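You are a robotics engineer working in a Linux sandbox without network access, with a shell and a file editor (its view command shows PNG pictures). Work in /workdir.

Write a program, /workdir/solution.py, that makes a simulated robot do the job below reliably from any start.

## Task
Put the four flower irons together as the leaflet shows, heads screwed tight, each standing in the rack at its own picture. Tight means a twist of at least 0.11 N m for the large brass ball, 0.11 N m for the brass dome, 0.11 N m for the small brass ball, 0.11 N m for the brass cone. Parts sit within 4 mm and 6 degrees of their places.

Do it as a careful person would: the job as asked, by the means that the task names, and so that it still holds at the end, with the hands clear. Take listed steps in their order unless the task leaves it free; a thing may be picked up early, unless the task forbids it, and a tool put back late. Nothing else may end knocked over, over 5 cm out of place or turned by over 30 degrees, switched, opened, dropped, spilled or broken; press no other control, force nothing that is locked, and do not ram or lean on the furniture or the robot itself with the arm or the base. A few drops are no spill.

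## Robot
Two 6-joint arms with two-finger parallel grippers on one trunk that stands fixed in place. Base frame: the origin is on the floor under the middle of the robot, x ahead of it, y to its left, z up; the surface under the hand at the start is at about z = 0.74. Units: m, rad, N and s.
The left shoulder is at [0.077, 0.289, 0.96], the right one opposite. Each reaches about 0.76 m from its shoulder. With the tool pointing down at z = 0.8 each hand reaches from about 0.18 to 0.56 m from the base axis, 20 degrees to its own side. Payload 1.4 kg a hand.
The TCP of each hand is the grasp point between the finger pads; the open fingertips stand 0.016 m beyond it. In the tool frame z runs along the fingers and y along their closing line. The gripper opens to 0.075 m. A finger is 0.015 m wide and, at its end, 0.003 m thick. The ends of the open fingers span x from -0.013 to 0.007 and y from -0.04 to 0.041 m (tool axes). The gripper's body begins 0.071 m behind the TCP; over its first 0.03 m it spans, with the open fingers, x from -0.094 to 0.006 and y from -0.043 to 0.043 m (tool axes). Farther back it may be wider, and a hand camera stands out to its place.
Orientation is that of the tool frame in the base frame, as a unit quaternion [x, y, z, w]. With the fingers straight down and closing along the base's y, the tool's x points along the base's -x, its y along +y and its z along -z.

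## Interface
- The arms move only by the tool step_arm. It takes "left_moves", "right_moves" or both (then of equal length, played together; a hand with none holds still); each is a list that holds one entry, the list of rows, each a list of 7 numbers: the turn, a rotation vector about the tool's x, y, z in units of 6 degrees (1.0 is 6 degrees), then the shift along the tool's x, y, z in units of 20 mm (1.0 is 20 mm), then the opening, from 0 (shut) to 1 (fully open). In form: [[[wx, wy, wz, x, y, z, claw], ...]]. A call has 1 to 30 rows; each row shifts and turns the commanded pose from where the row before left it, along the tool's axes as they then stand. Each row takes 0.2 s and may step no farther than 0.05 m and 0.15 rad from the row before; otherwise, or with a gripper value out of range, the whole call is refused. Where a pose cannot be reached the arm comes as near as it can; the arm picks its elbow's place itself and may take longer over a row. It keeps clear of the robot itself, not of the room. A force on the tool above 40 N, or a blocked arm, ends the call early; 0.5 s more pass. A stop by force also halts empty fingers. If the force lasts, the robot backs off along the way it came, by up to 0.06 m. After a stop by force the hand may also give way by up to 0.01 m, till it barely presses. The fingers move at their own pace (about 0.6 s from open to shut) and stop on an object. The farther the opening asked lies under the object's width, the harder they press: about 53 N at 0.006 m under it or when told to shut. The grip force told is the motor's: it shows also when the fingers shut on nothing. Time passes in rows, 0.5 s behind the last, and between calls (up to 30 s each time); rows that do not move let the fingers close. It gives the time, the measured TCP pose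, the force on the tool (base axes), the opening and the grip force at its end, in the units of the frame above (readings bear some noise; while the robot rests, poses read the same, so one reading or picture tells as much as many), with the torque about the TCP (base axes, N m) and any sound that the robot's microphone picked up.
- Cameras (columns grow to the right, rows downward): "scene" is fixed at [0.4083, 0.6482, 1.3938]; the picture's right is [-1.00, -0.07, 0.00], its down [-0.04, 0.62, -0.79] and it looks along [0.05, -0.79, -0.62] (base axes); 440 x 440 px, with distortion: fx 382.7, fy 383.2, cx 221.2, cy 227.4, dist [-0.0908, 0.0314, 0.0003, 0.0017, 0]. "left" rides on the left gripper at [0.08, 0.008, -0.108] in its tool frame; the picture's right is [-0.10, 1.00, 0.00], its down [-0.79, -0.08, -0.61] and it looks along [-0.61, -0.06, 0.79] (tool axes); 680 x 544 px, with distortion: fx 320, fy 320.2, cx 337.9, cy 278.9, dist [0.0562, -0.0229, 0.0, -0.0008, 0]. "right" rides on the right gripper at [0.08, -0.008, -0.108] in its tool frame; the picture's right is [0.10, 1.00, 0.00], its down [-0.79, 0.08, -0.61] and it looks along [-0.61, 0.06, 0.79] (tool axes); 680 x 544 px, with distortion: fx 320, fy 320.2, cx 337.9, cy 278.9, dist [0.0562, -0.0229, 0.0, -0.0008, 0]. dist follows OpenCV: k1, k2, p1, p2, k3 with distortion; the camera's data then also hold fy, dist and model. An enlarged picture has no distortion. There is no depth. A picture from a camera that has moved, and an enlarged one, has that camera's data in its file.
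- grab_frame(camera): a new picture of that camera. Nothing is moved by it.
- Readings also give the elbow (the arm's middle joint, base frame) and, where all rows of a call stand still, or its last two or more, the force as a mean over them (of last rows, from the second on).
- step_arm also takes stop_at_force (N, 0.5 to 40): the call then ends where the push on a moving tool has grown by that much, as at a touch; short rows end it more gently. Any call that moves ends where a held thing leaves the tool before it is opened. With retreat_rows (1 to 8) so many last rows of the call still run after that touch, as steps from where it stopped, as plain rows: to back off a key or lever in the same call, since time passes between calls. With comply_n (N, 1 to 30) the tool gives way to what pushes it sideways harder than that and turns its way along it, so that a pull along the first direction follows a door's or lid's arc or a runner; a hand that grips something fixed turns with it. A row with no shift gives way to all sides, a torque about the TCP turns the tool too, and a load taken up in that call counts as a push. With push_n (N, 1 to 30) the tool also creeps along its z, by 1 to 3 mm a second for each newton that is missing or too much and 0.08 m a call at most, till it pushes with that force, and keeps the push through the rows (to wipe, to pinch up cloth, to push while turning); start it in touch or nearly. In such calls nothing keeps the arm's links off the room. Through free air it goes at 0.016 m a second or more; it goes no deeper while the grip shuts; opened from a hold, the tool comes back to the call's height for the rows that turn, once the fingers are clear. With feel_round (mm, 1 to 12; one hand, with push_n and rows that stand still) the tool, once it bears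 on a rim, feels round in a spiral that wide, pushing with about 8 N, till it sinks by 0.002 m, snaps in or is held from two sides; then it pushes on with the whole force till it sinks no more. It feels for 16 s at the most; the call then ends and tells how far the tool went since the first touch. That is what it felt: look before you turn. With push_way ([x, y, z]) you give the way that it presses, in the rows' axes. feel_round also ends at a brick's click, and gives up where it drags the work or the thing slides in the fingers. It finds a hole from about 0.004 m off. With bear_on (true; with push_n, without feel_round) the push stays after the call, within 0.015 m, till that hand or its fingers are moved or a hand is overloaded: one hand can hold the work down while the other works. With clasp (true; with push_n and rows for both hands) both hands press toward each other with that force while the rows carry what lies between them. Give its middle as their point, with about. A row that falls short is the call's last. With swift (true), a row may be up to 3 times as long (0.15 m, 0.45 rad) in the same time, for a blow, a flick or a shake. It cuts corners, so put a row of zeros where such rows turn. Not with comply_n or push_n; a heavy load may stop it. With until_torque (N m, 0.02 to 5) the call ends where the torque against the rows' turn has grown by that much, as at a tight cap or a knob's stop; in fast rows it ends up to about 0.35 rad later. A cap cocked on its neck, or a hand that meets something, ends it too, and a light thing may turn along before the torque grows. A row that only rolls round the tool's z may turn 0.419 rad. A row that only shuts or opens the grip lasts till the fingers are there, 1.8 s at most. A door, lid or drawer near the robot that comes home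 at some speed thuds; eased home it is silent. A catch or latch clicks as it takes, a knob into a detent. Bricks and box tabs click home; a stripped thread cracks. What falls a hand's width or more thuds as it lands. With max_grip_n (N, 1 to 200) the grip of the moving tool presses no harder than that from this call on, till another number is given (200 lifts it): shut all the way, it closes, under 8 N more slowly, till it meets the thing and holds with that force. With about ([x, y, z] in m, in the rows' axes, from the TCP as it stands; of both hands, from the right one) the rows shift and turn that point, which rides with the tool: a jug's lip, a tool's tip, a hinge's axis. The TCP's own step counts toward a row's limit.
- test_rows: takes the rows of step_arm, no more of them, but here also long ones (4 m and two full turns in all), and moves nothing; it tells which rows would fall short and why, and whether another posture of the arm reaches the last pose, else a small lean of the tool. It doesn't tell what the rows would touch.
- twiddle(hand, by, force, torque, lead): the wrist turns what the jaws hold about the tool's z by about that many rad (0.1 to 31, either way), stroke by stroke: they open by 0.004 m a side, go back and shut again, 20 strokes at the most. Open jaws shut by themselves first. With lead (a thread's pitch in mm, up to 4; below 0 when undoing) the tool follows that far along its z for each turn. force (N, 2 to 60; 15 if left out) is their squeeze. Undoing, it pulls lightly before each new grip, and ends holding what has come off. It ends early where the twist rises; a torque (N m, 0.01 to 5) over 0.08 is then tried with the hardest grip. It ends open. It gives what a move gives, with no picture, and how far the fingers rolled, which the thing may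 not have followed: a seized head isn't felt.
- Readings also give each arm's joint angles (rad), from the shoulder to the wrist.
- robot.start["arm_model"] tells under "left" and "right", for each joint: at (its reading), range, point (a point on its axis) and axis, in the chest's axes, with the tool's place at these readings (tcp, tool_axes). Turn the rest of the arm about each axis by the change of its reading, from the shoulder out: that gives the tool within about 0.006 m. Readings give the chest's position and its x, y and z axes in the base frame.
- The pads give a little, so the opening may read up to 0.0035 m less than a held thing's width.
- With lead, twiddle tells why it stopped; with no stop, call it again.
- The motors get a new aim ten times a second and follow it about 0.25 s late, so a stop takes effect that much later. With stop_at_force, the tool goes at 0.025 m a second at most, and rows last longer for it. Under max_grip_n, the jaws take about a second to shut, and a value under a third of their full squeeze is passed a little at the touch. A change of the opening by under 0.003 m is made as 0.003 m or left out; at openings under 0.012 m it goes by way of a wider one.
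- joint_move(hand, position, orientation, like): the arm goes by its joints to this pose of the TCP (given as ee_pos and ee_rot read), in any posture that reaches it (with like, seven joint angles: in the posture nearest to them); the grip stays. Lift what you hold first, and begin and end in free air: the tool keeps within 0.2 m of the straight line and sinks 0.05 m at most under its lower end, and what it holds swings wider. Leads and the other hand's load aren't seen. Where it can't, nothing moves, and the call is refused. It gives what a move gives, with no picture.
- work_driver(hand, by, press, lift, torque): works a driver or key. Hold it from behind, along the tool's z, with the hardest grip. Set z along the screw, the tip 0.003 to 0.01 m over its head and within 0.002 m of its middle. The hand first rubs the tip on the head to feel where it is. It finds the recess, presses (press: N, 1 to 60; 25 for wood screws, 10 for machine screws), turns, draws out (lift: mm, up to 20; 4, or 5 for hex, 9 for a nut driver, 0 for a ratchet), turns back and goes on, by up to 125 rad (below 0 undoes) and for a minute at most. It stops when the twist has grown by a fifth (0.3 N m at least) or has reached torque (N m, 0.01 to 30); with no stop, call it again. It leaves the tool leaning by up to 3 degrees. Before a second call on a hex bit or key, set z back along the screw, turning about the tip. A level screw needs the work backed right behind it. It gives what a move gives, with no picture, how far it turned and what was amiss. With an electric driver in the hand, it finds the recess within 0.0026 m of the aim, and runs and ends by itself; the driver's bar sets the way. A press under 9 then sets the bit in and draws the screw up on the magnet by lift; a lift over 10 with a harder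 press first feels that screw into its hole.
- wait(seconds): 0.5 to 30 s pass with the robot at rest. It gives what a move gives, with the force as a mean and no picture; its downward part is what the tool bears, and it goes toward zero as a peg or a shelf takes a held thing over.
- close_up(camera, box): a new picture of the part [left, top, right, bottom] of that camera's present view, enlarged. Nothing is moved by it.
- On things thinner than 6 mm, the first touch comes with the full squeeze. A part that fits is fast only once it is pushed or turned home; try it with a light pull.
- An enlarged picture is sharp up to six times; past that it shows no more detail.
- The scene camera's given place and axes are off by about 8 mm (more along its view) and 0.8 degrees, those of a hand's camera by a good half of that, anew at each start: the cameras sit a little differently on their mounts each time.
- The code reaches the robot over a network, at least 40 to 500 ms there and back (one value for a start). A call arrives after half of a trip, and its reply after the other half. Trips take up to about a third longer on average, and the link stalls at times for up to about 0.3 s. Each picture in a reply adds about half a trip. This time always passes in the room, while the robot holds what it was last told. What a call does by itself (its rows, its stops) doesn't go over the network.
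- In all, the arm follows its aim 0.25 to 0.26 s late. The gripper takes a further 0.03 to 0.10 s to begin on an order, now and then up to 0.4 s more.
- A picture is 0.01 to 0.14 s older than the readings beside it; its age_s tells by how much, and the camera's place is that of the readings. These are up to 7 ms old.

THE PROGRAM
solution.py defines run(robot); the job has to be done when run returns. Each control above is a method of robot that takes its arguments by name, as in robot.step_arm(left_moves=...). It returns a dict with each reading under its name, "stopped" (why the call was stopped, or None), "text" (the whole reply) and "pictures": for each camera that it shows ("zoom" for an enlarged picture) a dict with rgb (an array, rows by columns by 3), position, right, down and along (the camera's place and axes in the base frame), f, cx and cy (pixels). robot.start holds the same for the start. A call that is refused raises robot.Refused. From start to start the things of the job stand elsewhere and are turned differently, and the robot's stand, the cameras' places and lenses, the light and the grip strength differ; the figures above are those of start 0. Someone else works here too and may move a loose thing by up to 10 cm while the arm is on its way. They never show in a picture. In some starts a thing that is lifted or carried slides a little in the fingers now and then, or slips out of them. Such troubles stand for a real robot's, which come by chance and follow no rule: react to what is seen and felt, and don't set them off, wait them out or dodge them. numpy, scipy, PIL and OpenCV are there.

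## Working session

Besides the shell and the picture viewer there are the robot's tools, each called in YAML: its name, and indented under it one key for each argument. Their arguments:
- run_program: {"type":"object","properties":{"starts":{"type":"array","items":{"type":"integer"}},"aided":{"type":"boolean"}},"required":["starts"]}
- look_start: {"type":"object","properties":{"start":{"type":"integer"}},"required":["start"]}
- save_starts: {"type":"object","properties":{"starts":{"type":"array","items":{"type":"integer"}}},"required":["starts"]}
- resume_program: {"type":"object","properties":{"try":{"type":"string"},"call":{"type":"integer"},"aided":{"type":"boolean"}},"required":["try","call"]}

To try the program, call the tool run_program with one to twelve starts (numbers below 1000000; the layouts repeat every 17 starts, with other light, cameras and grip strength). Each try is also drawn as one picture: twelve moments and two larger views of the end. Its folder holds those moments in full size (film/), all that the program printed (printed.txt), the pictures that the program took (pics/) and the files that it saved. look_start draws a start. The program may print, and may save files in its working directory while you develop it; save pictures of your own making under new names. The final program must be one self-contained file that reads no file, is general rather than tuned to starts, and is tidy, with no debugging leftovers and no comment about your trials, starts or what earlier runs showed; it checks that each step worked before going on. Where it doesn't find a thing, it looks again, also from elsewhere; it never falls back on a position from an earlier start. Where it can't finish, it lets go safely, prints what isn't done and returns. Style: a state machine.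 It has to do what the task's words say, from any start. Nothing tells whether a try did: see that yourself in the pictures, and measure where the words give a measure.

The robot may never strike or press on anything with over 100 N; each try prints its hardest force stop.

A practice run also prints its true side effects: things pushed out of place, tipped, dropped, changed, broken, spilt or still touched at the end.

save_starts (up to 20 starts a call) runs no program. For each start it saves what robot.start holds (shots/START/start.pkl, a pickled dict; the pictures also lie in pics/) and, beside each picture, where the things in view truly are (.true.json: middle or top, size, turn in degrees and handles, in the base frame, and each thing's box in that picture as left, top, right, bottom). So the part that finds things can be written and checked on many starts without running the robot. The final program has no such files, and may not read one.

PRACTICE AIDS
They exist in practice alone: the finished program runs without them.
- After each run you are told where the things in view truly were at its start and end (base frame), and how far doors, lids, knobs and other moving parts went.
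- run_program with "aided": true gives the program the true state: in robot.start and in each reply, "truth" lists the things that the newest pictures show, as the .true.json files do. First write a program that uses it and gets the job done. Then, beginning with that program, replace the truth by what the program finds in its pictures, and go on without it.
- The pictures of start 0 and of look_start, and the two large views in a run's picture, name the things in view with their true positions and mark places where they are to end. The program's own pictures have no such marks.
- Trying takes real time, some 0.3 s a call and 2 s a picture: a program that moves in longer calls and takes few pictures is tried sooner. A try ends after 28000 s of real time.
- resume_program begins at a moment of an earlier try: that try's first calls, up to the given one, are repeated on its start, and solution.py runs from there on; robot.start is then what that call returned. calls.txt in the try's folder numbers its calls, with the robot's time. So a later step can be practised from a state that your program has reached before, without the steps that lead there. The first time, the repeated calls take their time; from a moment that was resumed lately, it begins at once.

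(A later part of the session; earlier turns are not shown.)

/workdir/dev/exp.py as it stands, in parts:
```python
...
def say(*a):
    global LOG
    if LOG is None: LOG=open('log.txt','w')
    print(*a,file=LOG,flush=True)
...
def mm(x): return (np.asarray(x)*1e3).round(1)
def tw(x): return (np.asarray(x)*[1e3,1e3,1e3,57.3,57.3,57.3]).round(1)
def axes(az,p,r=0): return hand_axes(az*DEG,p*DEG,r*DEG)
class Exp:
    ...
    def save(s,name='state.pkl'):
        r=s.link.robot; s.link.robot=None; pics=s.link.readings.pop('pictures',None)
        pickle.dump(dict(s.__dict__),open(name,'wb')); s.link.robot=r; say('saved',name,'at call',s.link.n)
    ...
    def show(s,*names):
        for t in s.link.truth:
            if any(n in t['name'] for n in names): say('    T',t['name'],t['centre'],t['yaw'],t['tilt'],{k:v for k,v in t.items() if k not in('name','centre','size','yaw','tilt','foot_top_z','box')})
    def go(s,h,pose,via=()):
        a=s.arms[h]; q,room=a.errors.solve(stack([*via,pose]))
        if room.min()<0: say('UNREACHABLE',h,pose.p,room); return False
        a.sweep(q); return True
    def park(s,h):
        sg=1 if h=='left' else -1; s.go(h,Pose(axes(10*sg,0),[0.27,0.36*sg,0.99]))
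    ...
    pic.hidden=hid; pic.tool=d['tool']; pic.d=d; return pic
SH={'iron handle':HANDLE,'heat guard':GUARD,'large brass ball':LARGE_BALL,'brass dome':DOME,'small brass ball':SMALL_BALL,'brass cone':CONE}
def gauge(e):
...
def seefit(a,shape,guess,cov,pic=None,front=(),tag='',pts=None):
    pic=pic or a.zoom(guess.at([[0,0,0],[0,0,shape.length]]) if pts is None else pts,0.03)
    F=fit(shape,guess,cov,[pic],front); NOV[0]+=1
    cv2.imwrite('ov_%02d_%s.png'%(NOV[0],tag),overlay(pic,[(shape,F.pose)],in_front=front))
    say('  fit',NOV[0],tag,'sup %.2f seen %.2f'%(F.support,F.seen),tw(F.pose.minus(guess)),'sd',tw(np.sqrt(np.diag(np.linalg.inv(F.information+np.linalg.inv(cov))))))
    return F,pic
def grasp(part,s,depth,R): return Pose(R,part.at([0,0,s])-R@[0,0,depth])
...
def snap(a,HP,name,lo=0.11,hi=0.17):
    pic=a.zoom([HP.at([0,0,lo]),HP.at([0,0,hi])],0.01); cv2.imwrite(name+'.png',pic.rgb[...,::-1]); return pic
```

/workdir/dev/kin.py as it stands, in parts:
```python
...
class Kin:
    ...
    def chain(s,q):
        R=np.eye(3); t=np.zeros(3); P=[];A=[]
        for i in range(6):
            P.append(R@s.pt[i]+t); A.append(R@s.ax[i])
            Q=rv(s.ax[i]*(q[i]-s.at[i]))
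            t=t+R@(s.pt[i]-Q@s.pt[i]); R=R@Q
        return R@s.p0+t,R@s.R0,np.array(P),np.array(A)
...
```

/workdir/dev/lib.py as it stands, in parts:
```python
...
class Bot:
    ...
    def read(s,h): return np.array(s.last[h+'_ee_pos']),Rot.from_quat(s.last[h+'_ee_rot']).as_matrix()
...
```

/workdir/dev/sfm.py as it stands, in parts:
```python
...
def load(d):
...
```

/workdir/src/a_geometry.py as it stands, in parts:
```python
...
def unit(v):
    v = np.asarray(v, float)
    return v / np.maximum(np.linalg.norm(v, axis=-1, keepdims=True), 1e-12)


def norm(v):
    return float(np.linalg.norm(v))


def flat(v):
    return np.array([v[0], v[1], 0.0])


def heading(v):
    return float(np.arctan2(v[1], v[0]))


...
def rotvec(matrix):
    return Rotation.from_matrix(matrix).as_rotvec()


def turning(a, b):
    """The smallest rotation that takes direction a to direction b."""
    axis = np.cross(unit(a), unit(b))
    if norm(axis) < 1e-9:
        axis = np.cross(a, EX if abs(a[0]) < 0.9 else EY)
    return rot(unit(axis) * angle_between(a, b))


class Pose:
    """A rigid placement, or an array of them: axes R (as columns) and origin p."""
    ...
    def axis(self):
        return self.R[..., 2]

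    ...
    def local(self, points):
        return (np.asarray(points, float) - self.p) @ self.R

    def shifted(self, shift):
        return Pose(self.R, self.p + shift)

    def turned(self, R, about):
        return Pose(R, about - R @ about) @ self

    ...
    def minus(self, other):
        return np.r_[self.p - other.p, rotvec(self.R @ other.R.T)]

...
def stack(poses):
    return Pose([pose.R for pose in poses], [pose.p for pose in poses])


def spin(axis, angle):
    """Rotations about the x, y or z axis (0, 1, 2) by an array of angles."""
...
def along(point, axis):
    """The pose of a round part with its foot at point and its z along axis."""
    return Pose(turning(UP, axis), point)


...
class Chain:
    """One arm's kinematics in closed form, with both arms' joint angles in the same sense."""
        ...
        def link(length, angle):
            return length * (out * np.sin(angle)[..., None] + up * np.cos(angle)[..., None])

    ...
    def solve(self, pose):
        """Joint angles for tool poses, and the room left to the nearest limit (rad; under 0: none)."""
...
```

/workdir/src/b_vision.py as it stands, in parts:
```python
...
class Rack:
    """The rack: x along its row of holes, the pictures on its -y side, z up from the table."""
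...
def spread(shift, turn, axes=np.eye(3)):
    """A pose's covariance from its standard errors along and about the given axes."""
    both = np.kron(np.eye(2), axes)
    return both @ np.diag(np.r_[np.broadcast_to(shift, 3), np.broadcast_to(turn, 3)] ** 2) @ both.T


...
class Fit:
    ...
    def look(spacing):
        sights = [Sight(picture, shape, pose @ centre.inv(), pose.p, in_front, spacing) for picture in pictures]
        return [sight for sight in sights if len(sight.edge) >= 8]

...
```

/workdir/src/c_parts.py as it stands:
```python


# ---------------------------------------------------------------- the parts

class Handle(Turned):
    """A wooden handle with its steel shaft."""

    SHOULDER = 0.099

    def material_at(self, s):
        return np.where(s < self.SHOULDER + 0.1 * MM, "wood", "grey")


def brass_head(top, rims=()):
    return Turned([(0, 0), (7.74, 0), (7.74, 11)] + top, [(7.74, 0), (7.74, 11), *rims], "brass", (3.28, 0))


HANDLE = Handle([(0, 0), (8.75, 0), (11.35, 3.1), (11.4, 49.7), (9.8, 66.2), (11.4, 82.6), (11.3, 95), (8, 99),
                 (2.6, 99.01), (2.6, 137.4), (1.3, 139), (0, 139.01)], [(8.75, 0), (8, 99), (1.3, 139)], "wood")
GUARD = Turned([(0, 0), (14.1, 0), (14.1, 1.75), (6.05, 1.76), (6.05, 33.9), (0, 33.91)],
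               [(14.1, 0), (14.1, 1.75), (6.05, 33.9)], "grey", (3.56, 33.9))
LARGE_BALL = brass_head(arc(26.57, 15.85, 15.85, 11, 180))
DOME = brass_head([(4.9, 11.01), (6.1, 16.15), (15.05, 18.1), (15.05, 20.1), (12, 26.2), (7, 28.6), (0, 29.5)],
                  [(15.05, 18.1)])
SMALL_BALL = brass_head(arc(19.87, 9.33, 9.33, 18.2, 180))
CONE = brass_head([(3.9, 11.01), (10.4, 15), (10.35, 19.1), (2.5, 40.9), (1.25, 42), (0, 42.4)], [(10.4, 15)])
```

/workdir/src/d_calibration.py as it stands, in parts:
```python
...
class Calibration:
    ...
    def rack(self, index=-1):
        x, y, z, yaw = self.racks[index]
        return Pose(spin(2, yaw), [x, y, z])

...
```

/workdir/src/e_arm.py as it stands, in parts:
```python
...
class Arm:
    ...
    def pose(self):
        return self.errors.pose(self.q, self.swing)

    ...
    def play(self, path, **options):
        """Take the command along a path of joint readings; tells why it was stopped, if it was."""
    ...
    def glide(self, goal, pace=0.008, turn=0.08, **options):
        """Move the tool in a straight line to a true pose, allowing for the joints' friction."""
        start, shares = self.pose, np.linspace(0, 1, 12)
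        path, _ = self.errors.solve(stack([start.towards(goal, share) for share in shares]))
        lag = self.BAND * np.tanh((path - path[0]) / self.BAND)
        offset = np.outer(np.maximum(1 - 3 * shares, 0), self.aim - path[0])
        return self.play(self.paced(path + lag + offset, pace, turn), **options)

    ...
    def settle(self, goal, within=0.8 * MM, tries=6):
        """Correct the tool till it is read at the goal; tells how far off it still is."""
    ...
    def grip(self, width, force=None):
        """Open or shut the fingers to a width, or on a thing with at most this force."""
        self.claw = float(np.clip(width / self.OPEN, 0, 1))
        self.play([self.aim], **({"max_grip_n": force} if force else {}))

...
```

View /workdir/m1.png

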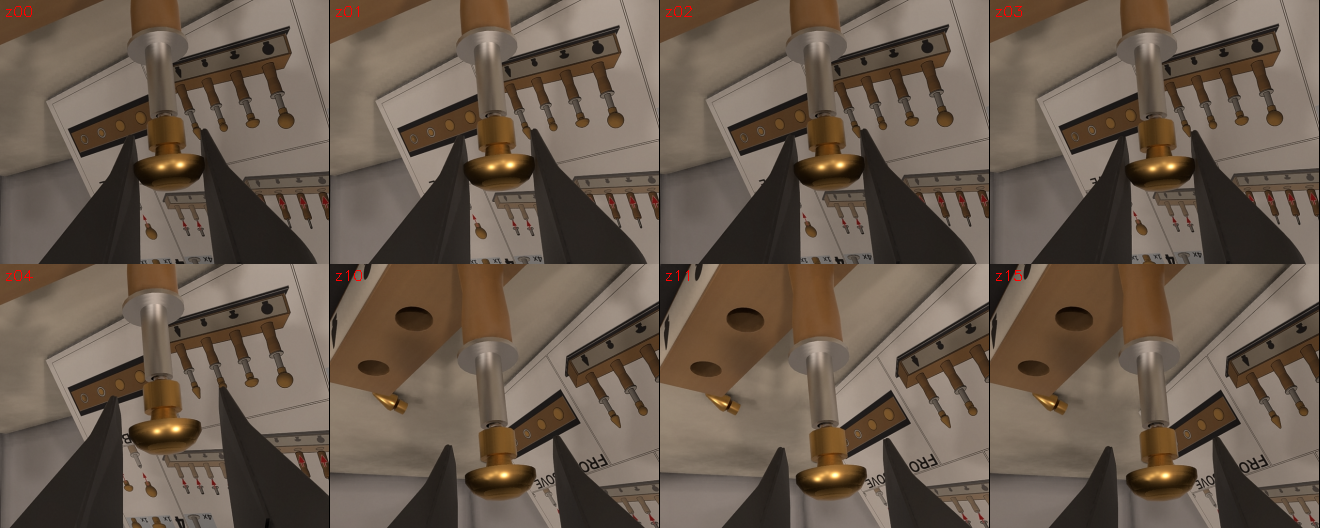

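```bash
cd /workdir; python3 - <<'E'
s=open('src/c_parts.py').read()
i=s.index('DOME = '); j=s.index('SMALL_BALL')
s=s[:i]+"DOME = brass_head([(5.05, 11.01), (6.05, 16.5), (15.03, 18.25), (15.03, 20.4), (12.95, 24.55), (9.1, 27.8), (0, 29.2)],\n                  [(15.03, 18.25)])\n"+s[j:]
open('src/c_parts.py','w').write(s)
E
cat > solution.py <<'E'
import sys; sys.path.insert(0,'/workdir/dev')
from exp import *
def rows_of(a,path,claw):
    poses=a.chain.pose(np.r_[[a.aim],path]); steps=poses[:-1].inv()@poses[1:]
    return np.c_[rotvec(steps.R)/(6*DEG),steps.p/0.02,np.full(len(path),claw)]
def run(robot):
    e=Exp(robot,'/workdir/runs/009_start5/state.pkl'); L,R=e.arms['left'],e.arms['right']
    L.grip(0.021); R.grip(0.036)
    def test(tag,TL,Rs,w=0.036):
        ql,rl=L.chain.solve(TL); qr,rr=R.chain.solve(stack(Rs))
        if min(rl,rr.min())<0: say(tag,'unreachable',rl,rr.min()); return
        pl=np.r_[np.linspace(L.aim,ql,9)[1:],np.tile(ql,(len(qr)-1,1))]; pr=np.r_[np.linspace(R.aim,qr[0],9)[1:],qr[1:]]
        r=robot.test_rows(left_moves=[rows_of(L,pl,L.claw).tolist()],right_moves=[rows_of(R,pr,R.claw).tolist()]); say(tag,r['text'][:330])
    c=np.array([0.42,0,0.9])
    test('facing gaps 100..-5 step5 from row 8',Pose(axes(-90,80),c),[Pose(axes(90,80),c-EY*(0.032+g*MM)) for g in range(100,-6,-5)])
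    foot=np.array([0.40,-0.12,0.78])
    for p in (62,70,80,90):
        for s in (68,):
            P=along(foot,UP); TL=grasp(P,s*MM,0.01,axes(-60,p))
            for psi in (0,45,-45,90):
                test('p%d s%d psi%d: height 165+(100..-5)'%(p,s,psi),TL,[Pose(axes(-60+psi,0),foot+UP*(0.165+g*MM)) for g in range(60,-46,-5)])
    for p in (62,70,80):
        P=along(np.array([0.55,0.0,0.7525]),UP); TL=grasp(P,0.062,0.01,axes(-32,p))
        for az in (10,32,60): test('rack p%d az%d'%(p,az),TL,[grasp(P,0.157+g*MM,0.008,axes(az,50)) for g in range(60,-46,-5)])
E
```

```text
(no output)
```

resume_program:
  try: "009_start5"
  call: 39
  aided: true

```text
start 5: the program ran to its end; ended at 61 s after 16 calls; force stops 0; side effects: none; picture: runs/015_start5/film.png
truly, at the start (base frame, m): iron rack middle [0.546, 0.019, 0.764], turned -96.0 degrees; iron handle middle [0.379, 0.261, 0.757], turned -90.0 degrees; heat guard middle [0.322, -0.009, 0.757], turned -101.0 degrees; iron handle middle [0.379, 0.206, 0.757], turned -90.0 degrees; heat guard middle [0.306, -0.152, 0.757], turned -71.0 degrees; iron handle middle [0.379, 0.154, 0.757], turned -90.0 degrees; heat guard middle [0.328, -0.265, 0.757], turned 95.0 degrees; iron handle middle [0.379, 0.099, 0.757], turned -90.0 degrees; heat guard middle [0.264, -0.038, 0.757], turned 162.0 degrees; large brass ball middle [0.393, 0.008, 0.754], turned -175.0 degrees; brass dome middle [0.299, -0.096, 0.755], turned 32.0 degrees; small brass ball middle [0.41, -0.18, 0.757], turned -146.0 degrees; brass cone middle [0.586, -0.216, 0.749], turned 179.0 degrees; handle rest middle [0.358, 0.18, 0.745], turned -90.0 degrees; peg board middle [0.409, -0.163, 0.748], turned -94.0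 degrees; stem sleeve middle [0.314, 0.4, 0.759], turned -90.0 degrees
truly, at the end (base frame, m): iron rack middle [0.546, 0.019, 0.764], turned -96.0 degrees; iron handle middle [0.379, 0.261, 0.757], turned -90.0 degrees; heat guard middle [0.322, -0.009, 0.757], turned -101.0 degrees; iron handle middle [0.379, 0.206, 0.757], turned -90.0 degrees; heat guard middle [0.306, -0.152, 0.757], turned -71.0 degrees; iron handle middle [0.379, 0.154, 0.757], turned -90.0 degrees; heat guard middle [0.328, -0.265, 0.757], turned 95.0 degrees; iron handle middle [0.379, 0.099, 0.757], turned -90.0 degrees; heat guard middle [0.264, -0.038, 0.757], turned 162.0 degrees; large brass ball middle [0.393, 0.008, 0.754], turned -175.0 degrees; brass dome middle [0.299, -0.096, 0.755], turned 32.0 degrees; small brass ball middle [0.41, -0.18, 0.757], turned -146.0 degrees; brass cone middle [0.586, -0.216, 0.749], turned 179.0 degrees; stem sleeve middle [0.314, 0.4, 0.759], turned -90.0 degrees; leaf sprig middle [0.393, 0.455, 0.746], turned -90.0 degrees; small parts board middle [0.314, 0.525, 0.747], turned -90.0 degrees
```

```bash
cd /workdir; cat runs/015_start5/log.txt | cut -c1-330
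```

```text
facing gaps 100..-5 step5 from row 8 every row is in reach
p62 s68 psi0: height 165+(100..-5) right hand would fall short: row 20, 21, 22, 23, 24, 25, 26, 27, 28, 29 (row 20: the arm would meet the other arm; short by 0.006 m and 0.0 rad; another posture of the arm reaches the last pose)
p62 s68 psi45: height 165+(100..-5) unreachable 1.0155594759138633 -0.08680020043633108
p62 s68 psi-45: height 165+(100..-5) unreachable 1.0155594759138633 -0.16865377120694314
p62 s68 psi90: height 165+(100..-5) unreachable 1.0155594759138633 -0.1337688974300868
p70 s68 psi0: height 165+(100..-5) right hand would fall short: row 25, 26, 27, 28, 29 (row 25: the arm would meet the other arm; short by 0.005 m and 0.0 rad; another posture of the arm reaches the last pose)
p70 s68 psi45: height 165+(100..-5) unreachable 0.7291947527557434 -0.08680020043633108
p70 s68 psi-45: height 165+(100..-5) unreachable 0.7291947527557434 -0.16865377120694314
p70 s68 psi90: height 165+(100..-5) unreachable 0.7291947527557434 -0.1337688974300868
p80 s68 psi0: height 165+(100..-5) every row is in reach
p80 s68 psi45: height 165+(100..-5) unreachable 0.36828145835491455 -0.08680020043633108
p80 s68 psi-45: height 165+(100..-5) unreachable 0.36828145835491455 -0.16865377120694314
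p80 s68 psi90: height 165+(100..-5) unreachable 0.36828145835491455 -0.1337688974300868
p90 s68 psi0: height 165+(100..-5) every row is in reach
p90 s68 psi45: height 165+(100..-5) unreachable 0.022831433103038812 -0.08680020043633108
p90 s68 psi-45: height 165+(100..-5) unreachable 0.022831433103038812 -0.16865377120694314
p90 s68 psi90: height 165+(100..-5) unreachable 0.022831433103038812 -0.1337688974300868
rack p62 az10 right hand would fall short: row 8, 9, 10, 11, 12, 13, 14, 15, 16, 17 (row 8: the arm would meet the other arm; short by 0.01 m and 0.017 rad; another posture of the arm reaches the last pose)
rack p62 az32 every row is in reach
rack p62 az60 every row is in reach
rack p70 az10 every row is in reach
rack p70 az32 every row is in reach
rack p70 az60 every row is in reach
rack p80 az10 every row is in reach
rack p80 az32 every row is in reach
rack p80 az60 every row is in reach
```

```bash
cd /workdir/dev; cat > t_inrack.py <<'E'
from exp import *
from scipy.spatial import cKDTree
POLY=np.array([(7,16),(-5,16),(-28,-8),(-50,-30),(-70,-45),(-94,-55),(-94,-62),(7,-62)],np.float32)
def hand(w,step=3.):
    P=[]
    for x in np.arange(-94,7.1,step):
        for z in np.arange(-62,16.1,step):
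            if cv2.pointPolygonTest(POLY,(float(x),float(z)),True)>-0.8:
                t=np.interp(-z,[-16,0,15,35,55],[3,5,8,16,24])
                for y in np.linspace(0,t,2+int(t/6)): P+=[(x,w/2+y,z),(x,-w/2-y,z)]
    for x in np.linspace(-94,6,18):
        for y in np.linspace(-43,43,15):
            for z in (-64,-75,-85): P.append((x,y,z))
    for z in np.arange(-85,-196,-10):
        for a in np.linspace(0,6.28,18): P.append((-44+28.5*np.cos(a),28.5*np.sin(a),z))
    for x in np.arange(-80,-140,-10):
        for a in np.linspace(0,6.28,18): P.append((x,28.5*np.sin(a),-170+28.5*np.cos(a)))
    R=spin(1,-37.5*DEG)
    for x in (-11,0,11):
        for y in (-14,0,14):
            for z in (-11,0,11): P.append(np.array([86,0,-118])+R@[x,y,z])
    for t in np.linspace(0,1,14): P.append((-15+t*95,0,-130+t*10))
    return np.array(P,float)*MM
def iron_sd(X,foot,head):
    L=X-foot; r=np.hypot(L[...,0],L[...,1]); s=L[...,2]
    def cyl(R,a,b):
        d=np.stack([r-R,np.maximum(a-s,s-b)],-1); return np.linalg.norm(np.maximum(d,0),axis=-1)+np.minimum(d.max(-1),0)
    d={'h':cyl(0.0114,0,0.099),'g':np.minimum(cyl(0.0141,0.099,0.101),cyl(0.0078,0.1,0.149))}
    d['b']=[np.hypot(r,s-0.162)-0.018,cyl(0.015,0.15,0.167),np.hypot(r,s-0.155)-0.0115,cyl(0.0104,0.148,0.175)][head]; return d
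GS=[(0.162,0.0317),(0.155,0.030),(0.155,0.0187),(0.153,0.0208)]
HH=hand(19.6+0); HO=hand(30); tree=cKDTree(HH); HS=[hand(w*1e3+5,4.) for s,w in GS]
for st in [int(a) for a in sys.argv[1:]]:
    S=pickle.load(open(f'/workdir/shots/{st}/start.pkl','rb')); ch={h:Chain(S['arm_model'][h],np.array(S['chest position'])) for h in HANDS}
    r=[t for c in ('scene','left','right') for t in json.load(open(f'/workdir/shots/{st}/pics/000_{c}.true.json'))['things'] if t['name']=='iron rack'][0]
    RK=Pose(spin(2,r['yaw']*DEG),r['centre'][:2]+[0.74]); feet=[RK.at([x,0,0.0125]) for x in Rack.HOLES_X]
    def others(X,k): return min(min(v.min() for v in iron_sd(X,feet[j],j).values()) for j in range(4) if j!=k)
    for k in range(4):
        P=along(feet[k],UP); res=[]
        for hh,hs in (HANDS,HANDS[::-1]):
            sg=-1 if hh=='left' else 1; a0=heading(feet[k]-ch[hh].base)/DEG; b0=heading(feet[k]-ch[hs].base)/DEG
            SC={}
            for ps in (25,35,45,55,65):
                for b in np.arange(-75,76,7.5):
                    T=grasp(P,GS[k][0],0.008,axes(b0+b,ps))
                    if ch[hs].solve(T)[1]>0.03:
                        X=T.at(HS[k])
                        if others(X,k)>0.004: SC[ps,b]=X
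            best=(0,)
            for sh,ph in ((48,60),(55,63),(60,66),(64,68),(68,70),(72,72)):
                for da in (0,10,20,30):
                    T=grasp(P,sh*MM,0.010,axes(a0+sg*da,ph))
                    if ch[hh].solve(T)[1]<0.03: continue
                    X=T.at(HH); d=iron_sd(X,feet[k],k)
                    if X[:,2].min()<0.757 or d['g'].min()<0.001 or d['b'].min()<0.002 or others(T.at(HO),k)<0.004: continue
                    for ps in (25,35,45,55,65):
                        run=0
                        for b in np.arange(-75,76,7.5):
                            ok=(ps,b) in SC and tree.query(T.local(SC[ps,b]),distance_upper_bound=0.02)[0].min()>0.006
                            run=run+1 if ok else 0
                            if (run-1)*7.5>best[0]: best=((run-1)*7.5,sh,ph,da,ps,b)
            res.append('%s holds: %s'%(hh[0],[float(x) for x in best]))
        print(st,k,*res,flush=True)
E
(timeout 500 python3 t_inrack.py 5 12 > /tmp/a.txt &  timeout 500 python3 t_inrack.py 0 7 > /tmp/b.txt; wait); cat /tmp/a.txt /tmp/b.txt
```

```text
5 0 l holds: [0.0] r holds: [0.0]
5 1 l holds: [0.0] r holds: [0.0]
5 2 l holds: [0.0] r holds: [0.0]
5 3 l holds: [0.0] r holds: [0.0]
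12 0 l holds: [0.0] r holds: [0.0]
12 1 l holds: [0.0] r holds: [0.0]
12 2 l holds: [0.0] r holds: [0.0]
12 3 l holds: [0.0] r holds: [0.0]
0 0 l holds: [0.0] r holds: [0.0]
0 1 l holds: [0.0] r holds: [0.0]
0 2 l holds: [0.0] r holds: [0.0]
0 3 l holds: [0.0] r holds: [0.0]
7 0 l holds: [0.0] r holds: [0.0]
7 1 l holds: [0.0] r holds: [0.0]
7 2 l holds: [0.0] r holds: [0.0]
7 3 l holds: [0.0] r holds: [0.0]
```

```bash
cd /workdir/dev; cat > t_inrack2.py <<'E'
import sys; sys.argv=sys.argv[:1]
from t_inrack import *
P=along(np.array([0,0,0.7525]),UP)
for dep in (0.010,0.013):
  for sh,ph in ((48,60),(55,63),(60,66),(64,68),(68,70),(72,72),(60,72),(60,80)):
    T=grasp(P,sh*MM,dep,axes(0,ph)); X=T.at(HH); d=iron_sd(X,P.p,0)
    out=[]
    for ps,b in ((45,45),(45,60),(45,90),(45,120),(45,180),(25,60),(25,90),(0,0),(0,45),(0,90)):
        out.append('%d/%d:%.0f'%(ps,b,1e3*min(tree.query(T.local(grasp(P,GS[k][0],0.008,axes(b,ps)).at(HS[k])))[0].min() for k in range(4))))
    print(dep,sh,ph,'low %.3f flange %.1f ball %.1f'%(X[:,2].min(),d['g'].min()*1e3,d['b'].min()*1e3),*out)
E
python3 t_inrack2.py
```

```text
0.01 48 60 low 0.778 flange -0.1 ball -4.2 45/45:0 45/60:0 45/90:1 45/120:1 45/180:1 25/60:0 25/90:1 0/0:3 0/45:0 0/90:0
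0.01 55 63 low 0.776 flange -0.8 ball -0.0 45/45:1 45/60:1 45/90:0 45/120:0 45/180:7 25/60:1 25/90:0 0/0:9 0/45:1 0/90:0
0.01 60 66 low 0.773 flange -0.2 ball 5.7 45/45:1 45/60:1 45/90:1 45/120:1 45/180:12 25/60:1 25/90:1 0/0:15 0/45:2 0/90:0
0.01 64 68 low 0.771 flange -0.4 ball 8.8 45/45:0 45/60:1 45/90:1 45/120:3 45/180:16 25/60:2 25/90:1 0/0:18 0/45:4 0/90:1
0.01 68 70 low 0.770 flange -0.5 ball 11.4 45/45:1 45/60:1 45/90:1 45/120:6 45/180:19 25/60:3 25/90:2 0/0:19 0/45:7 0/90:3
0.01 72 72 low 0.768 flange -0.6 ball 14.3 45/45:1 45/60:1 45/90:1 45/120:9 45/180:20 25/60:5 25/90:4 0/0:21 0/45:9 0/90:6
0.01 60 72 low 0.756 flange 1.6 ball 15.5 45/45:3 45/60:1 45/90:6 45/120:11 45/180:22 25/60:9 25/90:8 0/0:25 0/45:12 0/90:9
0.01 60 80 low 0.735 flange 6.3 ball 29.2 45/45:15 45/60:14 45/90:21 45/120:24 45/180:35 25/60:22 25/90:23 0/0:36 0/45:24 0/90:23
0.013 48 60 low 0.779 flange -0.1 ball -2.6 45/45:0 45/60:0 45/90:1 45/120:0 45/180:3 25/60:0 25/90:1 0/0:6 0/45:0 0/90:0
0.013 55 63 low 0.778 flange 0.6 ball 2.5 45/45:1 45/60:1 45/90:1 45/120:1 45/180:9 25/60:0 25/90:0 0/0:12 0/45:1 0/90:0
0.013 60 66 low 0.774 flange 0.9 ball 8.2 45/45:1 45/60:1 45/90:1 45/120:3 45/180:15 25/60:2 25/90:1 0/0:17 0/45:4 0/90:1
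0.013 64 68 low 0.772 flange 0.8 ball 11.3 45/45:1 45/60:0 45/90:1 45/120:6 45/180:19 25/60:3 25/90:2 0/0:20 0/45:6 0/90:3
0.013 68 70 low 0.771 flange 0.5 ball 14.0 45/45:1 45/60:1 45/90:1 45/120:9 45/180:21 25/60:5 25/90:4 0/0:21 0/45:9 0/90:6
0.013 72 72 low 0.769 flange 0.3 ball 17.0 45/45:1 45/60:1 45/90:2 45/120:11 45/180:22 25/60:6 25/90:7 0/0:24 0/45:11 0/90:8
0.013 60 72 low 0.757 flange 3.2 ball 18.2 45/45:4 45/60:2 45/90:8 45/120:13 45/180:25 25/60:11 25/90:11 0/0:27 0/45:14 0/90:11
0.013 60 80 low 0.736 flange 7.9 ball 31.8 45/45:17 45/60:15 45/90:24 45/120:26 45/180:38 25/60:24 25/90:26 0/0:38 0/45:27 0/90:26
```

```bash
cd /workdir; cat >> dev/exp.py <<'E'
def rel(e,head='dome'):
    T=e.link.truth; hd=[t for t in T if head in t['name']]; hs=[t for t in T if 'iron handle' in t['name'] and t['tilt']<60]
    if hd and hs:
        a,b=hd[0],hs[0]; say('   REL yaw',(a['yaw']-b['yaw'])%360,'head',a['yaw'],'handle',b['yaw'],'dist',mm(norm(np.array(a['centre'])-b['centre'])),b['centre'],b['tilt'])
def stroke(a,axis,angle,step=0.15,**k):
    T=a.pose; n=int(abs(angle)/step)+1; poses=stack([T.turned(rot(axis.axis*angle*i/n),axis.p) for i in range(n+1)])
    path,room=a.errors.solve(poses); lag=a.BAND*np.tanh((path-path[0])/a.BAND)
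    return a.play((path+lag)[1:],**k)
def take_out(e,h,hole,s=0.060,p=70,depth=0.012,head=DOME):
    a=e.arms[h]; HP=along(e.cal.rack().at([Rack.HOLES_X[hole],0,0.0125]),UP); az=heading(HP.p-a.chain.base)/DEG; a.grip(0.04)
    T=grasp(HP,s,depth,axes(az,p)); back=-unit(flat(T.axis))
    e.go(h,T.shifted(0.035*back+0.01*UP),via=[T.shifted(0.07*back+0.08*UP)])
    F,_=seefit(a,HANDLE,HP,spread([1.5*MM,1.5*MM,1*MM],0.5*DEG),pic=a.look(),tag='inrack',front=[(Rack(),e.cal.rack()),(GUARD,HP@Pose(p=[0,0,0.099]))])
    HP=along(np.r_[F.pose.at([0,0,s])[:2],HP.p[2]],UP); T=grasp(HP,s,depth,axes(az,p)); a.glide(T); say('settled',mm(a.settle(T)))
    e.link.loud=True; a.grip(0,25); held=a.pose.inv()@HP; T=a.pose
    for dz in (10,25,45):
        a.glide(T.shifted(UP*dz*MM),pace=0.004); say('lift',tw(a.pose.minus(T))); a.look(); e.show('rack'); rel(e)
    a.grip(0,200); return held
E
cat > solution.py <<'E'
import sys; sys.path.insert(0,'/workdir/dev')
from exp import *
def run(robot):
    e=Exp(robot,'/workdir/runs/014_start5/state.pkl'); a=e.arms['left']; r=e.arms['right']
    a.glide(a.pose.shifted(-0.09*a.pose.axis),pace=0.012); a.look(); rel(e); e.park('left')
    held=take_out(e,'right',1)
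    foot=np.array([0.34,0.08,0.80]); R=axes(40,70); R=turning(R@held.axis,UP)@R; T=Pose(R,foot-R@held.p)
    e.go('right',T,via=[r.pose.shifted(-0.05*EX+0.01*UP)])
    F,_=seefit(r,HANDLE,r.pose@held,spread(1.5*MM,1.5*DEG),pic=r.look(),tag='held',front=[(GUARD,r.pose@held@Pose(p=[0,0,0.099]))]); P=F.pose; rel(e)
    HD=P@Pose(p=[0,0,0.1375]); a.grip(0.042)
    def top(HD,psi,up=0): R=turning(UP,HD.axis)@axes(40+psi,0); return grasp(HD,0.0193+up,0.008,R)
    e.go('left',top(HD,-70,0.02),via=[top(HD,-70,0.03).shifted([-0.04,0.1,0])])
    F,_=seefit(a,DOME,HD,spread(2*MM,0.5*DEG),tag='head'); HD=F.pose; rel(e)
    a.glide(top(HD,10,0.004)); a.glide(top(HD,10)); say(mm(a.settle(top(HD,10)))); e.HD=HD; e.held=held; e.save()
    for k in range(24):
        a.grip(0,15); stroke(a,HD,-90*DEG); a.grip(0.038); snap(a,P,'z%02d'%k,0.08); rel(e); stroke(a,HD,90*DEG,0.25); a.settle(top(HD,10),1.2*MM,2)
    e.save('state2.pkl')
    for f in (22,30,200,200):
        a.grip(0,f); stroke(a,HD,-60*DEG,0.08); a.grip(0.038); snap(a,P,'y%02d'%f,0.08); rel(e); stroke(a,HD,60*DEG,0.25); a.settle(top(HD,10),1.2*MM,2)
E
```

```text
(no output)
```

resume_program:
  try: "014_start5"
  call: 114
  aided: true

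```text
start 5: the program crashed; ended at 196 s after 37 calls; force stops 0; side effects: iron handle0 is still touched; iron dome is still touched; picture: runs/016_start5/film.png
truly, at the start (base frame, m): iron rack middle [0.546, 0.019, 0.764], turned -96.0 degrees; iron handle middle [0.379, 0.261, 0.757], turned -90.0 degrees; heat guard middle [0.322, -0.009, 0.757], turned -101.0 degrees; iron handle middle [0.379, 0.206, 0.757], turned -90.0 degrees; heat guard middle [0.306, -0.152, 0.757], turned -71.0 degrees; iron handle middle [0.379, 0.154, 0.757], turned -90.0 degrees; heat guard middle [0.328, -0.265, 0.757], turned 95.0 degrees; iron handle middle [0.379, 0.099, 0.757], turned -90.0 degrees; heat guard middle [0.264, -0.038, 0.757], turned 162.0 degrees; large brass ball middle [0.393, 0.008, 0.754], turned -175.0 degrees; brass dome middle [0.299, -0.096, 0.755], turned 32.0 degrees; small brass ball middle [0.41, -0.18, 0.757], turned -146.0 degrees; brass cone middle [0.586, -0.216, 0.749], turned 179.0 degrees; handle rest middle [0.358, 0.18, 0.745], turned -90.0 degrees; peg board middle [0.409, -0.163, 0.748], turned -94.0 degrees; stem sleeve middle [0.314, 0.4, 0.759], turned -90.0 degrees
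truly, at the end (base frame, m): iron rack middle [0.546, 0.019, 0.764], turned -96.0 degrees; iron handle middle [0.337, 0.064, 0.852], turned -109.0 degrees; heat guard middle [0.337, 0.064, 0.899], turned -75.0 degrees; iron handle middle [0.379, 0.206, 0.757], turned -90.0 degrees; heat guard middle [0.306, -0.152, 0.757], turned -71.0 degrees; iron handle middle [0.379, 0.154, 0.757], turned -90.0 degrees; heat guard middle [0.328, -0.265, 0.757], turned 95.0 degrees; iron handle middle [0.379, 0.099, 0.757], turned -90.0 degrees; heat guard middle [0.264, -0.038, 0.757], turned 162.0 degrees; large brass ball middle [0.393, 0.008, 0.754], turned -175.0 degrees; brass dome middle [0.337, 0.065, 0.935], turned -19.0 degrees; brass cone middle [0.586, -0.216, 0.749], turned 179.0 degrees; handle rest middle [0.358, 0.18, 0.745], turned -90.0 degrees; peg board middle [0.409, -0.163, 0.748], turned -94.0 degrees; stem sleeve middle [0.314, 0.4, 0.759], turned -90.0 degrees; flower heart middle [0.314, 0.45, 0.756], turned -90.0 degrees
Traceback (most recent call last):
  File "solution.py", line 16, in run
    a.grip(0,15); stroke(a,HD,-90*DEG); a.grip(0.038); snap(a,P,'z%02d'%k,0.08); rel(e); stroke(a,HD,90*DEG,0.25); a.settle(top(HD,10),1.2*MM,2)
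                                                                                         ~~~~~~^^^^^^^^^^^^^^^^^^
  File "/workdir/dev/exp.py", line 181, in stroke
    return a.play((path+lag)[1:],**k)
           ~~~~~~^^^^^^^^^^^^^^^^^^^^
  File "/workdir/src/e_arm.py", line 57, in play
    reply = self.link.call("step_arm", **{f"{self.name}_moves": [rows[first:first + 30].tolist()]}, **options)
  File "/workdir/dev/exp.py", line 11, in call
    s.n+=1; r=super().call(name,**k)
              ~~~~~~~~~~~~^^^^^^^^^^
  File "/workdir/src/e_arm.py", line 12, in call
    reply = getattr(self.robot, name)(**arguments)
Refused: row 1 steps farther than a row can; nothing moved
```

```bash
cd /workdir; cat runs/016_start5/log.txt | cut -c1-200 | head -70
```

```text
  # 115 step_arm left t 150.2 [0.4951, 0.0769, 0.9828] F [3.1, -1.1, 0.3] T [-0.03, -0.04, -0.04] w 0.0446 0.1 []
   REL yaw 174.0 head 64.0 handle -110.0 dist 83.0 [0.549, 0.053, 0.822] 0
  # 117 step_arm left t 153.2 [0.2814, 0.3591, 0.9887] F [3.2, 0.3, 0.9] T [0.04, -0.04, 0.03] w 0.0446 0.0 []
  # 118 step_arm right t 154.4 [0.2611, -0.3506, 0.9862] F [0.4, -1.0, -0.8] T [0.02, -0.02, 0.03] w 0.04 0.0 []
  # 119 step_arm right t 158.3 [0.5146, 0.0219, 0.8219] F [-3.6, -2.7, 2.1] T [-0.02, 0.07, 0.02] w 0.04 0.0 []
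  fit 1 inrack sup 0.88 seen 0.43 [ 2.   1.6 -1.8  0.1  0.  -0. ] sd [0.6 0.5 0.3 0.3 0.4 0.5]
  # 121 step_arm right t 160.6 [0.5475, 0.0436, 0.8115] F [-2.4, -1.9, 1.1] T [0.05, -0.03, -0.03] w 0.04 0.1 []
  # 122 step_arm right t 161.4 [0.5483, 0.0444, 0.8109] F [-6.2, -3.8, 2.7] T [0.05, -0.09, -0.01] w 0.04 0.0 []
  # 123 step_arm right t 162.4 [0.549, 0.0436, 0.8125] F [0.7, 0.8, -0.8] T [0.01, 0.05, -0.01] w 0.04 0.0 []
  # 124 step_arm right t 163.2 [0.5468, 0.043, 0.81] F [-3.1, -1.0, 1.1] T [-0.03, -0.08, -0.02] w 0.04 0.1 []
  # 125 step_arm right t 164.2 [0.5475, 0.0442, 0.811] F [-0.5, -1.2, 0.0] T [-0.02, 0.05, 0.03] w 0.04 0.0 []
  # 126 step_arm right t 165.1 [0.5486, 0.0451, 0.8131] F [0.8, 0.8, 0.2] T [-0.03, 0.03, 0.0] w 0.04 0.0 []
  # 127 step_arm right t 166.1 [0.5478, 0.0448, 0.8121] F [-1.0, -0.5, -0.8] T [0.03, -0.03, 0.0] w 0.04 0.0 []
settled 0.3
  # 128 step_arm right t 167.9 [0.5476, 0.0448, 0.812] F [1.1, 0.4, 1.1] T [0.05, 0.02, 0.02] w 0.0219 22.7 []
  # 129 step_arm right t 169.1 [0.5472, 0.0438, 0.8127] F [5.2, 3.1, -5.6] T [0.08, -0.13, 0.01] w 0.0219 22.0 []
lift [-0.6 -0.6  0.7 -0.2  0.3  0.1]
    T iron rack [0.546, 0.019, 0.764] -96.0 0 {}
   REL yaw 174.0 head 64.0 handle -110.0 dist 83.0 [0.548, 0.053, 0.822] 1
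  # 131 step_arm right t 171.1 [0.5448, 0.0419, 0.8256] F [3.7, 1.8, -3.8] T [0.1, -0.08, 0.01] w 0.0219 22.4 []
lift [-2.9 -2.3 13.7 -0.9  1.3  0.1]
    T iron rack [0.546, 0.019, 0.764] -96.0 0 {}
   REL yaw 174.0 head 64.0 handle -110.0 dist 83.2 [0.546, 0.051, 0.834] 3
  # 133 step_arm right t 173.6 [0.5433, 0.0422, 0.8435] F [1.2, 1.0, -5.8] T [0.06, -0.13, 0.08] w 0.0219 22.5 []
lift [-4.1 -2.5 31.7 -1.2  1.7  0.1]
    T iron rack [0.546, 0.019, 0.764] -96.0 0 {}
   REL yaw 174.0 head 64.0 handle -110.0 dist 83.2 [0.545, 0.05, 0.851] 4
  # 135 step_arm right t 175.1 [0.5436, 0.0411, 0.8433] F [1.7, 1.1, -2.7] T [0.04, 0.0, 0.0] w 0.0214 56.3 []
  # 136 step_arm right t 177.1 [0.3359, 0.056, 0.8434] F [2.9, 5.3, -4.6] T [-0.08, 0.12, -0.08] w 0.0214 56.3 []
  fit 2 held sup 0.82 seen 0.47 [ 3.   3.1 -2.6  1.9 -1.9  0. ] sd [0.6 0.6 0.2 0.7 0.7 1.5]
   REL yaw 174.0 head 68.0 handle -106.0 dist 83.2 [0.337, 0.065, 0.852] 4
  # 138 step_arm left t 178.6 [0.2813, 0.3587, 0.9884] F [2.1, 0.8, 1.1] T [0.01, 0.02, -0.02] w 0.0416 0.1 []
  # 139 step_arm left t 181.2 [0.3352, 0.0637, 0.9692] F [-3.4, 2.3, -1.4] T [-0.02, -0.04, -0.04] w 0.0416 0.1 []
  fit 3 head sup 0.54 seen 0.93 [-6.  -6.8  0.   0.7 -0.9  0. ] sd [0.2 0.1 0.4 0.3 0.3 0.5]
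   REL yaw 174.0 head 68.0 handle -106.0 dist 83.2 [0.337, 0.065, 0.852] 4
  # 141 step_arm left t 186.0 [0.3312, 0.0574, 0.9552] F [2.7, -2.6, 1.2] T [0.0, 0.04, -0.03] w 0.0416 0.0 []
  # 142 step_arm left t 186.8 [0.3301, 0.0573, 0.9497] F [-5.8, 3.7, -2.4] T [-0.01, -0.06, 0.05] w 0.0416 0.0 []
  # 143 step_arm left t 187.6 [0.3304, 0.0566, 0.9522] F [-0.7, 1.2, -2.3] T [0.01, -0.03, -0.01] w 0.0416 0.1 []
  # 144 step_arm left t 188.4 [0.3309, 0.056, 0.952] F [1.7, 0.0, 1.0] T [0.04, 0.04, 0.0] w 0.0416 0.0 []
  # 145 step_arm left t 189.2 [0.3309, 0.056, 0.952] F [0.3, 0.5, 0.4] T [0.02, 0.03, -0.03] w 0.0416 0.1 []
  # 146 step_arm left t 190.0 [0.3308, 0.0558, 0.9513] F [0.4, 0.0, 1.6] T [0.02, 0.0, -0.05] w 0.0416 0.1 []
0.6
saved state.pkl at call 146
  # 147 step_arm left t 191.6 [0.3305, 0.0567, 0.9484] F [-2.2, 0.1, -0.1] T [0.01, -0.07, 0.0] w 0.029 12.0 []
  # 148 step_arm left t 194.5 [0.3315, 0.0573, 0.9464] F [-5.5, 7.7, 0.1] T [-0.35, 0.14, 0.22] w 0.029 12.3 []
  # 149 step_arm left t 195.6 [0.3344, 0.0596, 0.9463] F [-1.1, 2.6, -0.5] T [-0.12, 0.0, 0.16] w 0.0377 0.0 []
   REL yaw 90.0 head -19.0 handle -109.0 dist 83.0 [0.337, 0.064, 0.852] 1
```

```bash
cd /workdir; ls; ls dev src runs; wc -l src/* dev/*.py; cat solution.py
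```

```text
dev
m1.png
m2.png
pics
runs
shots
show_truth.py
solution.py
src
start0
dev:
__pycache__
colours.py
errfit.py
errfit2.py
errfit3.py
exp.py
kin.py
lib.py
mont.py
ortho.py
plot.py
pnp0.py
reach.py
refine.py
sfm.py
src.py
t_body.py
t_cal.py
t_dome.py
t_fing.py
t_fric.py
t_fric2.py
t_hand.py
t_inrack.py
t_inrack2.py
t_probe.py
t_prof.py
t_rack.py
t_rack2.py
t_reach2.py
t_reach3.py

runs:
002_start10
003_start14
004_start0
005_start0
006_start0
006_start5
007_start0
007_start5
008_start2
008_start5
009_start2
009_start5
010_start5
011_start5
012_start5
013_start5
014_start5
015_start5
016_start5

src:
a_geometry.py
b_vision.py
c_parts.py
d_calibration.py
e_arm.py
   196 src/a_geometry.py
   434 src/b_vision.py
    26 src/c_parts.py
   116 src/d_calibration.py
   154 src/e_arm.py
    21 dev/colours.py
    44 dev/errfit.py
    35 dev/errfit2.py
    40 dev/errfit3.py
   191 dev/exp.py
    31 dev/kin.py
    72 dev/lib.py
    13 dev/mont.py
    17 dev/ortho.py
    16 dev/plot.py
    20 dev/pnp0.py
    18 dev/reach.py
    44 dev/refine.py
    70 dev/sfm.py
    19 dev/src.py
    41 dev/t_body.py
    20 dev/t_cal.py
    22 dev/t_dome.py
    29 dev/t_fing.py
    17 dev/t_fric.py
    16 dev/t_fric2.py
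    17 dev/t_hand.py
    62 dev/t_inrack.py
    10 dev/t_inrack2.py
    13 dev/t_probe.py
    42 dev/t_prof.py
    14 dev/t_rack.py
    18 dev/t_rack2.py
    15 dev/t_reach2.py
    14 dev/t_reach3.py
  1927 total
import sys; sys.path.insert(0,'/workdir/dev')
from exp import *
def run(robot):
    e=Exp(robot,'/workdir/runs/014_start5/state.pkl'); a=e.arms['left']; r=e.arms['right']
    a.glide(a.pose.shifted(-0.09*a.pose.axis),pace=0.012); a.look(); rel(e); e.park('left')
    held=take_out(e,'right',1)
    foot=np.array([0.34,0.08,0.80]); R=axes(40,70); R=turning(R@held.axis,UP)@R; T=Pose(R,foot-R@held.p)
    e.go('right',T,via=[r.pose.shifted(-0.05*EX+0.01*UP)])
    F,_=seefit(r,HANDLE,r.pose@held,spread(1.5*MM,1.5*DEG),pic=r.look(),tag='held',front=[(GUARD,r.pose@held@Pose(p=[0,0,0.099]))]); P=F.pose; rel(e)
    HD=P@Pose(p=[0,0,0.1375]); a.grip(0.042)
    def top(HD,psi,up=0): R=turning(UP,HD.axis)@axes(40+psi,0); return grasp(HD,0.0193+up,0.008,R)
    e.go('left',top(HD,-70,0.02),via=[top(HD,-70,0.03).shifted([-0.04,0.1,0])])
    F,_=seefit(a,DOME,HD,spread(2*MM,0.5*DEG),tag='head'); HD=F.pose; rel(e)
    a.glide(top(HD,10,0.004)); a.glide(top(HD,10)); say(mm(a.settle(top(HD,10)))); e.HD=HD; e.held=held; e.save()
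    for k in range(24):
        a.grip(0,15); stroke(a,HD,-90*DEG); a.grip(0.038); snap(a,P,'z%02d'%k,0.08); rel(e); stroke(a,HD,90*DEG,0.25); a.settle(top(HD,10),1.2*MM,2)
    e.save('state2.pkl')
    for f in (22,30,200,200):
        a.grip(0,f); stroke(a,HD,-60*DEG,0.08); a.grip(0.038); snap(a,P,'y%02d'%f,0.08); rel(e); stroke(a,HD,60*DEG,0.25); a.settle(top(HD,10),1.2*MM,2)
```

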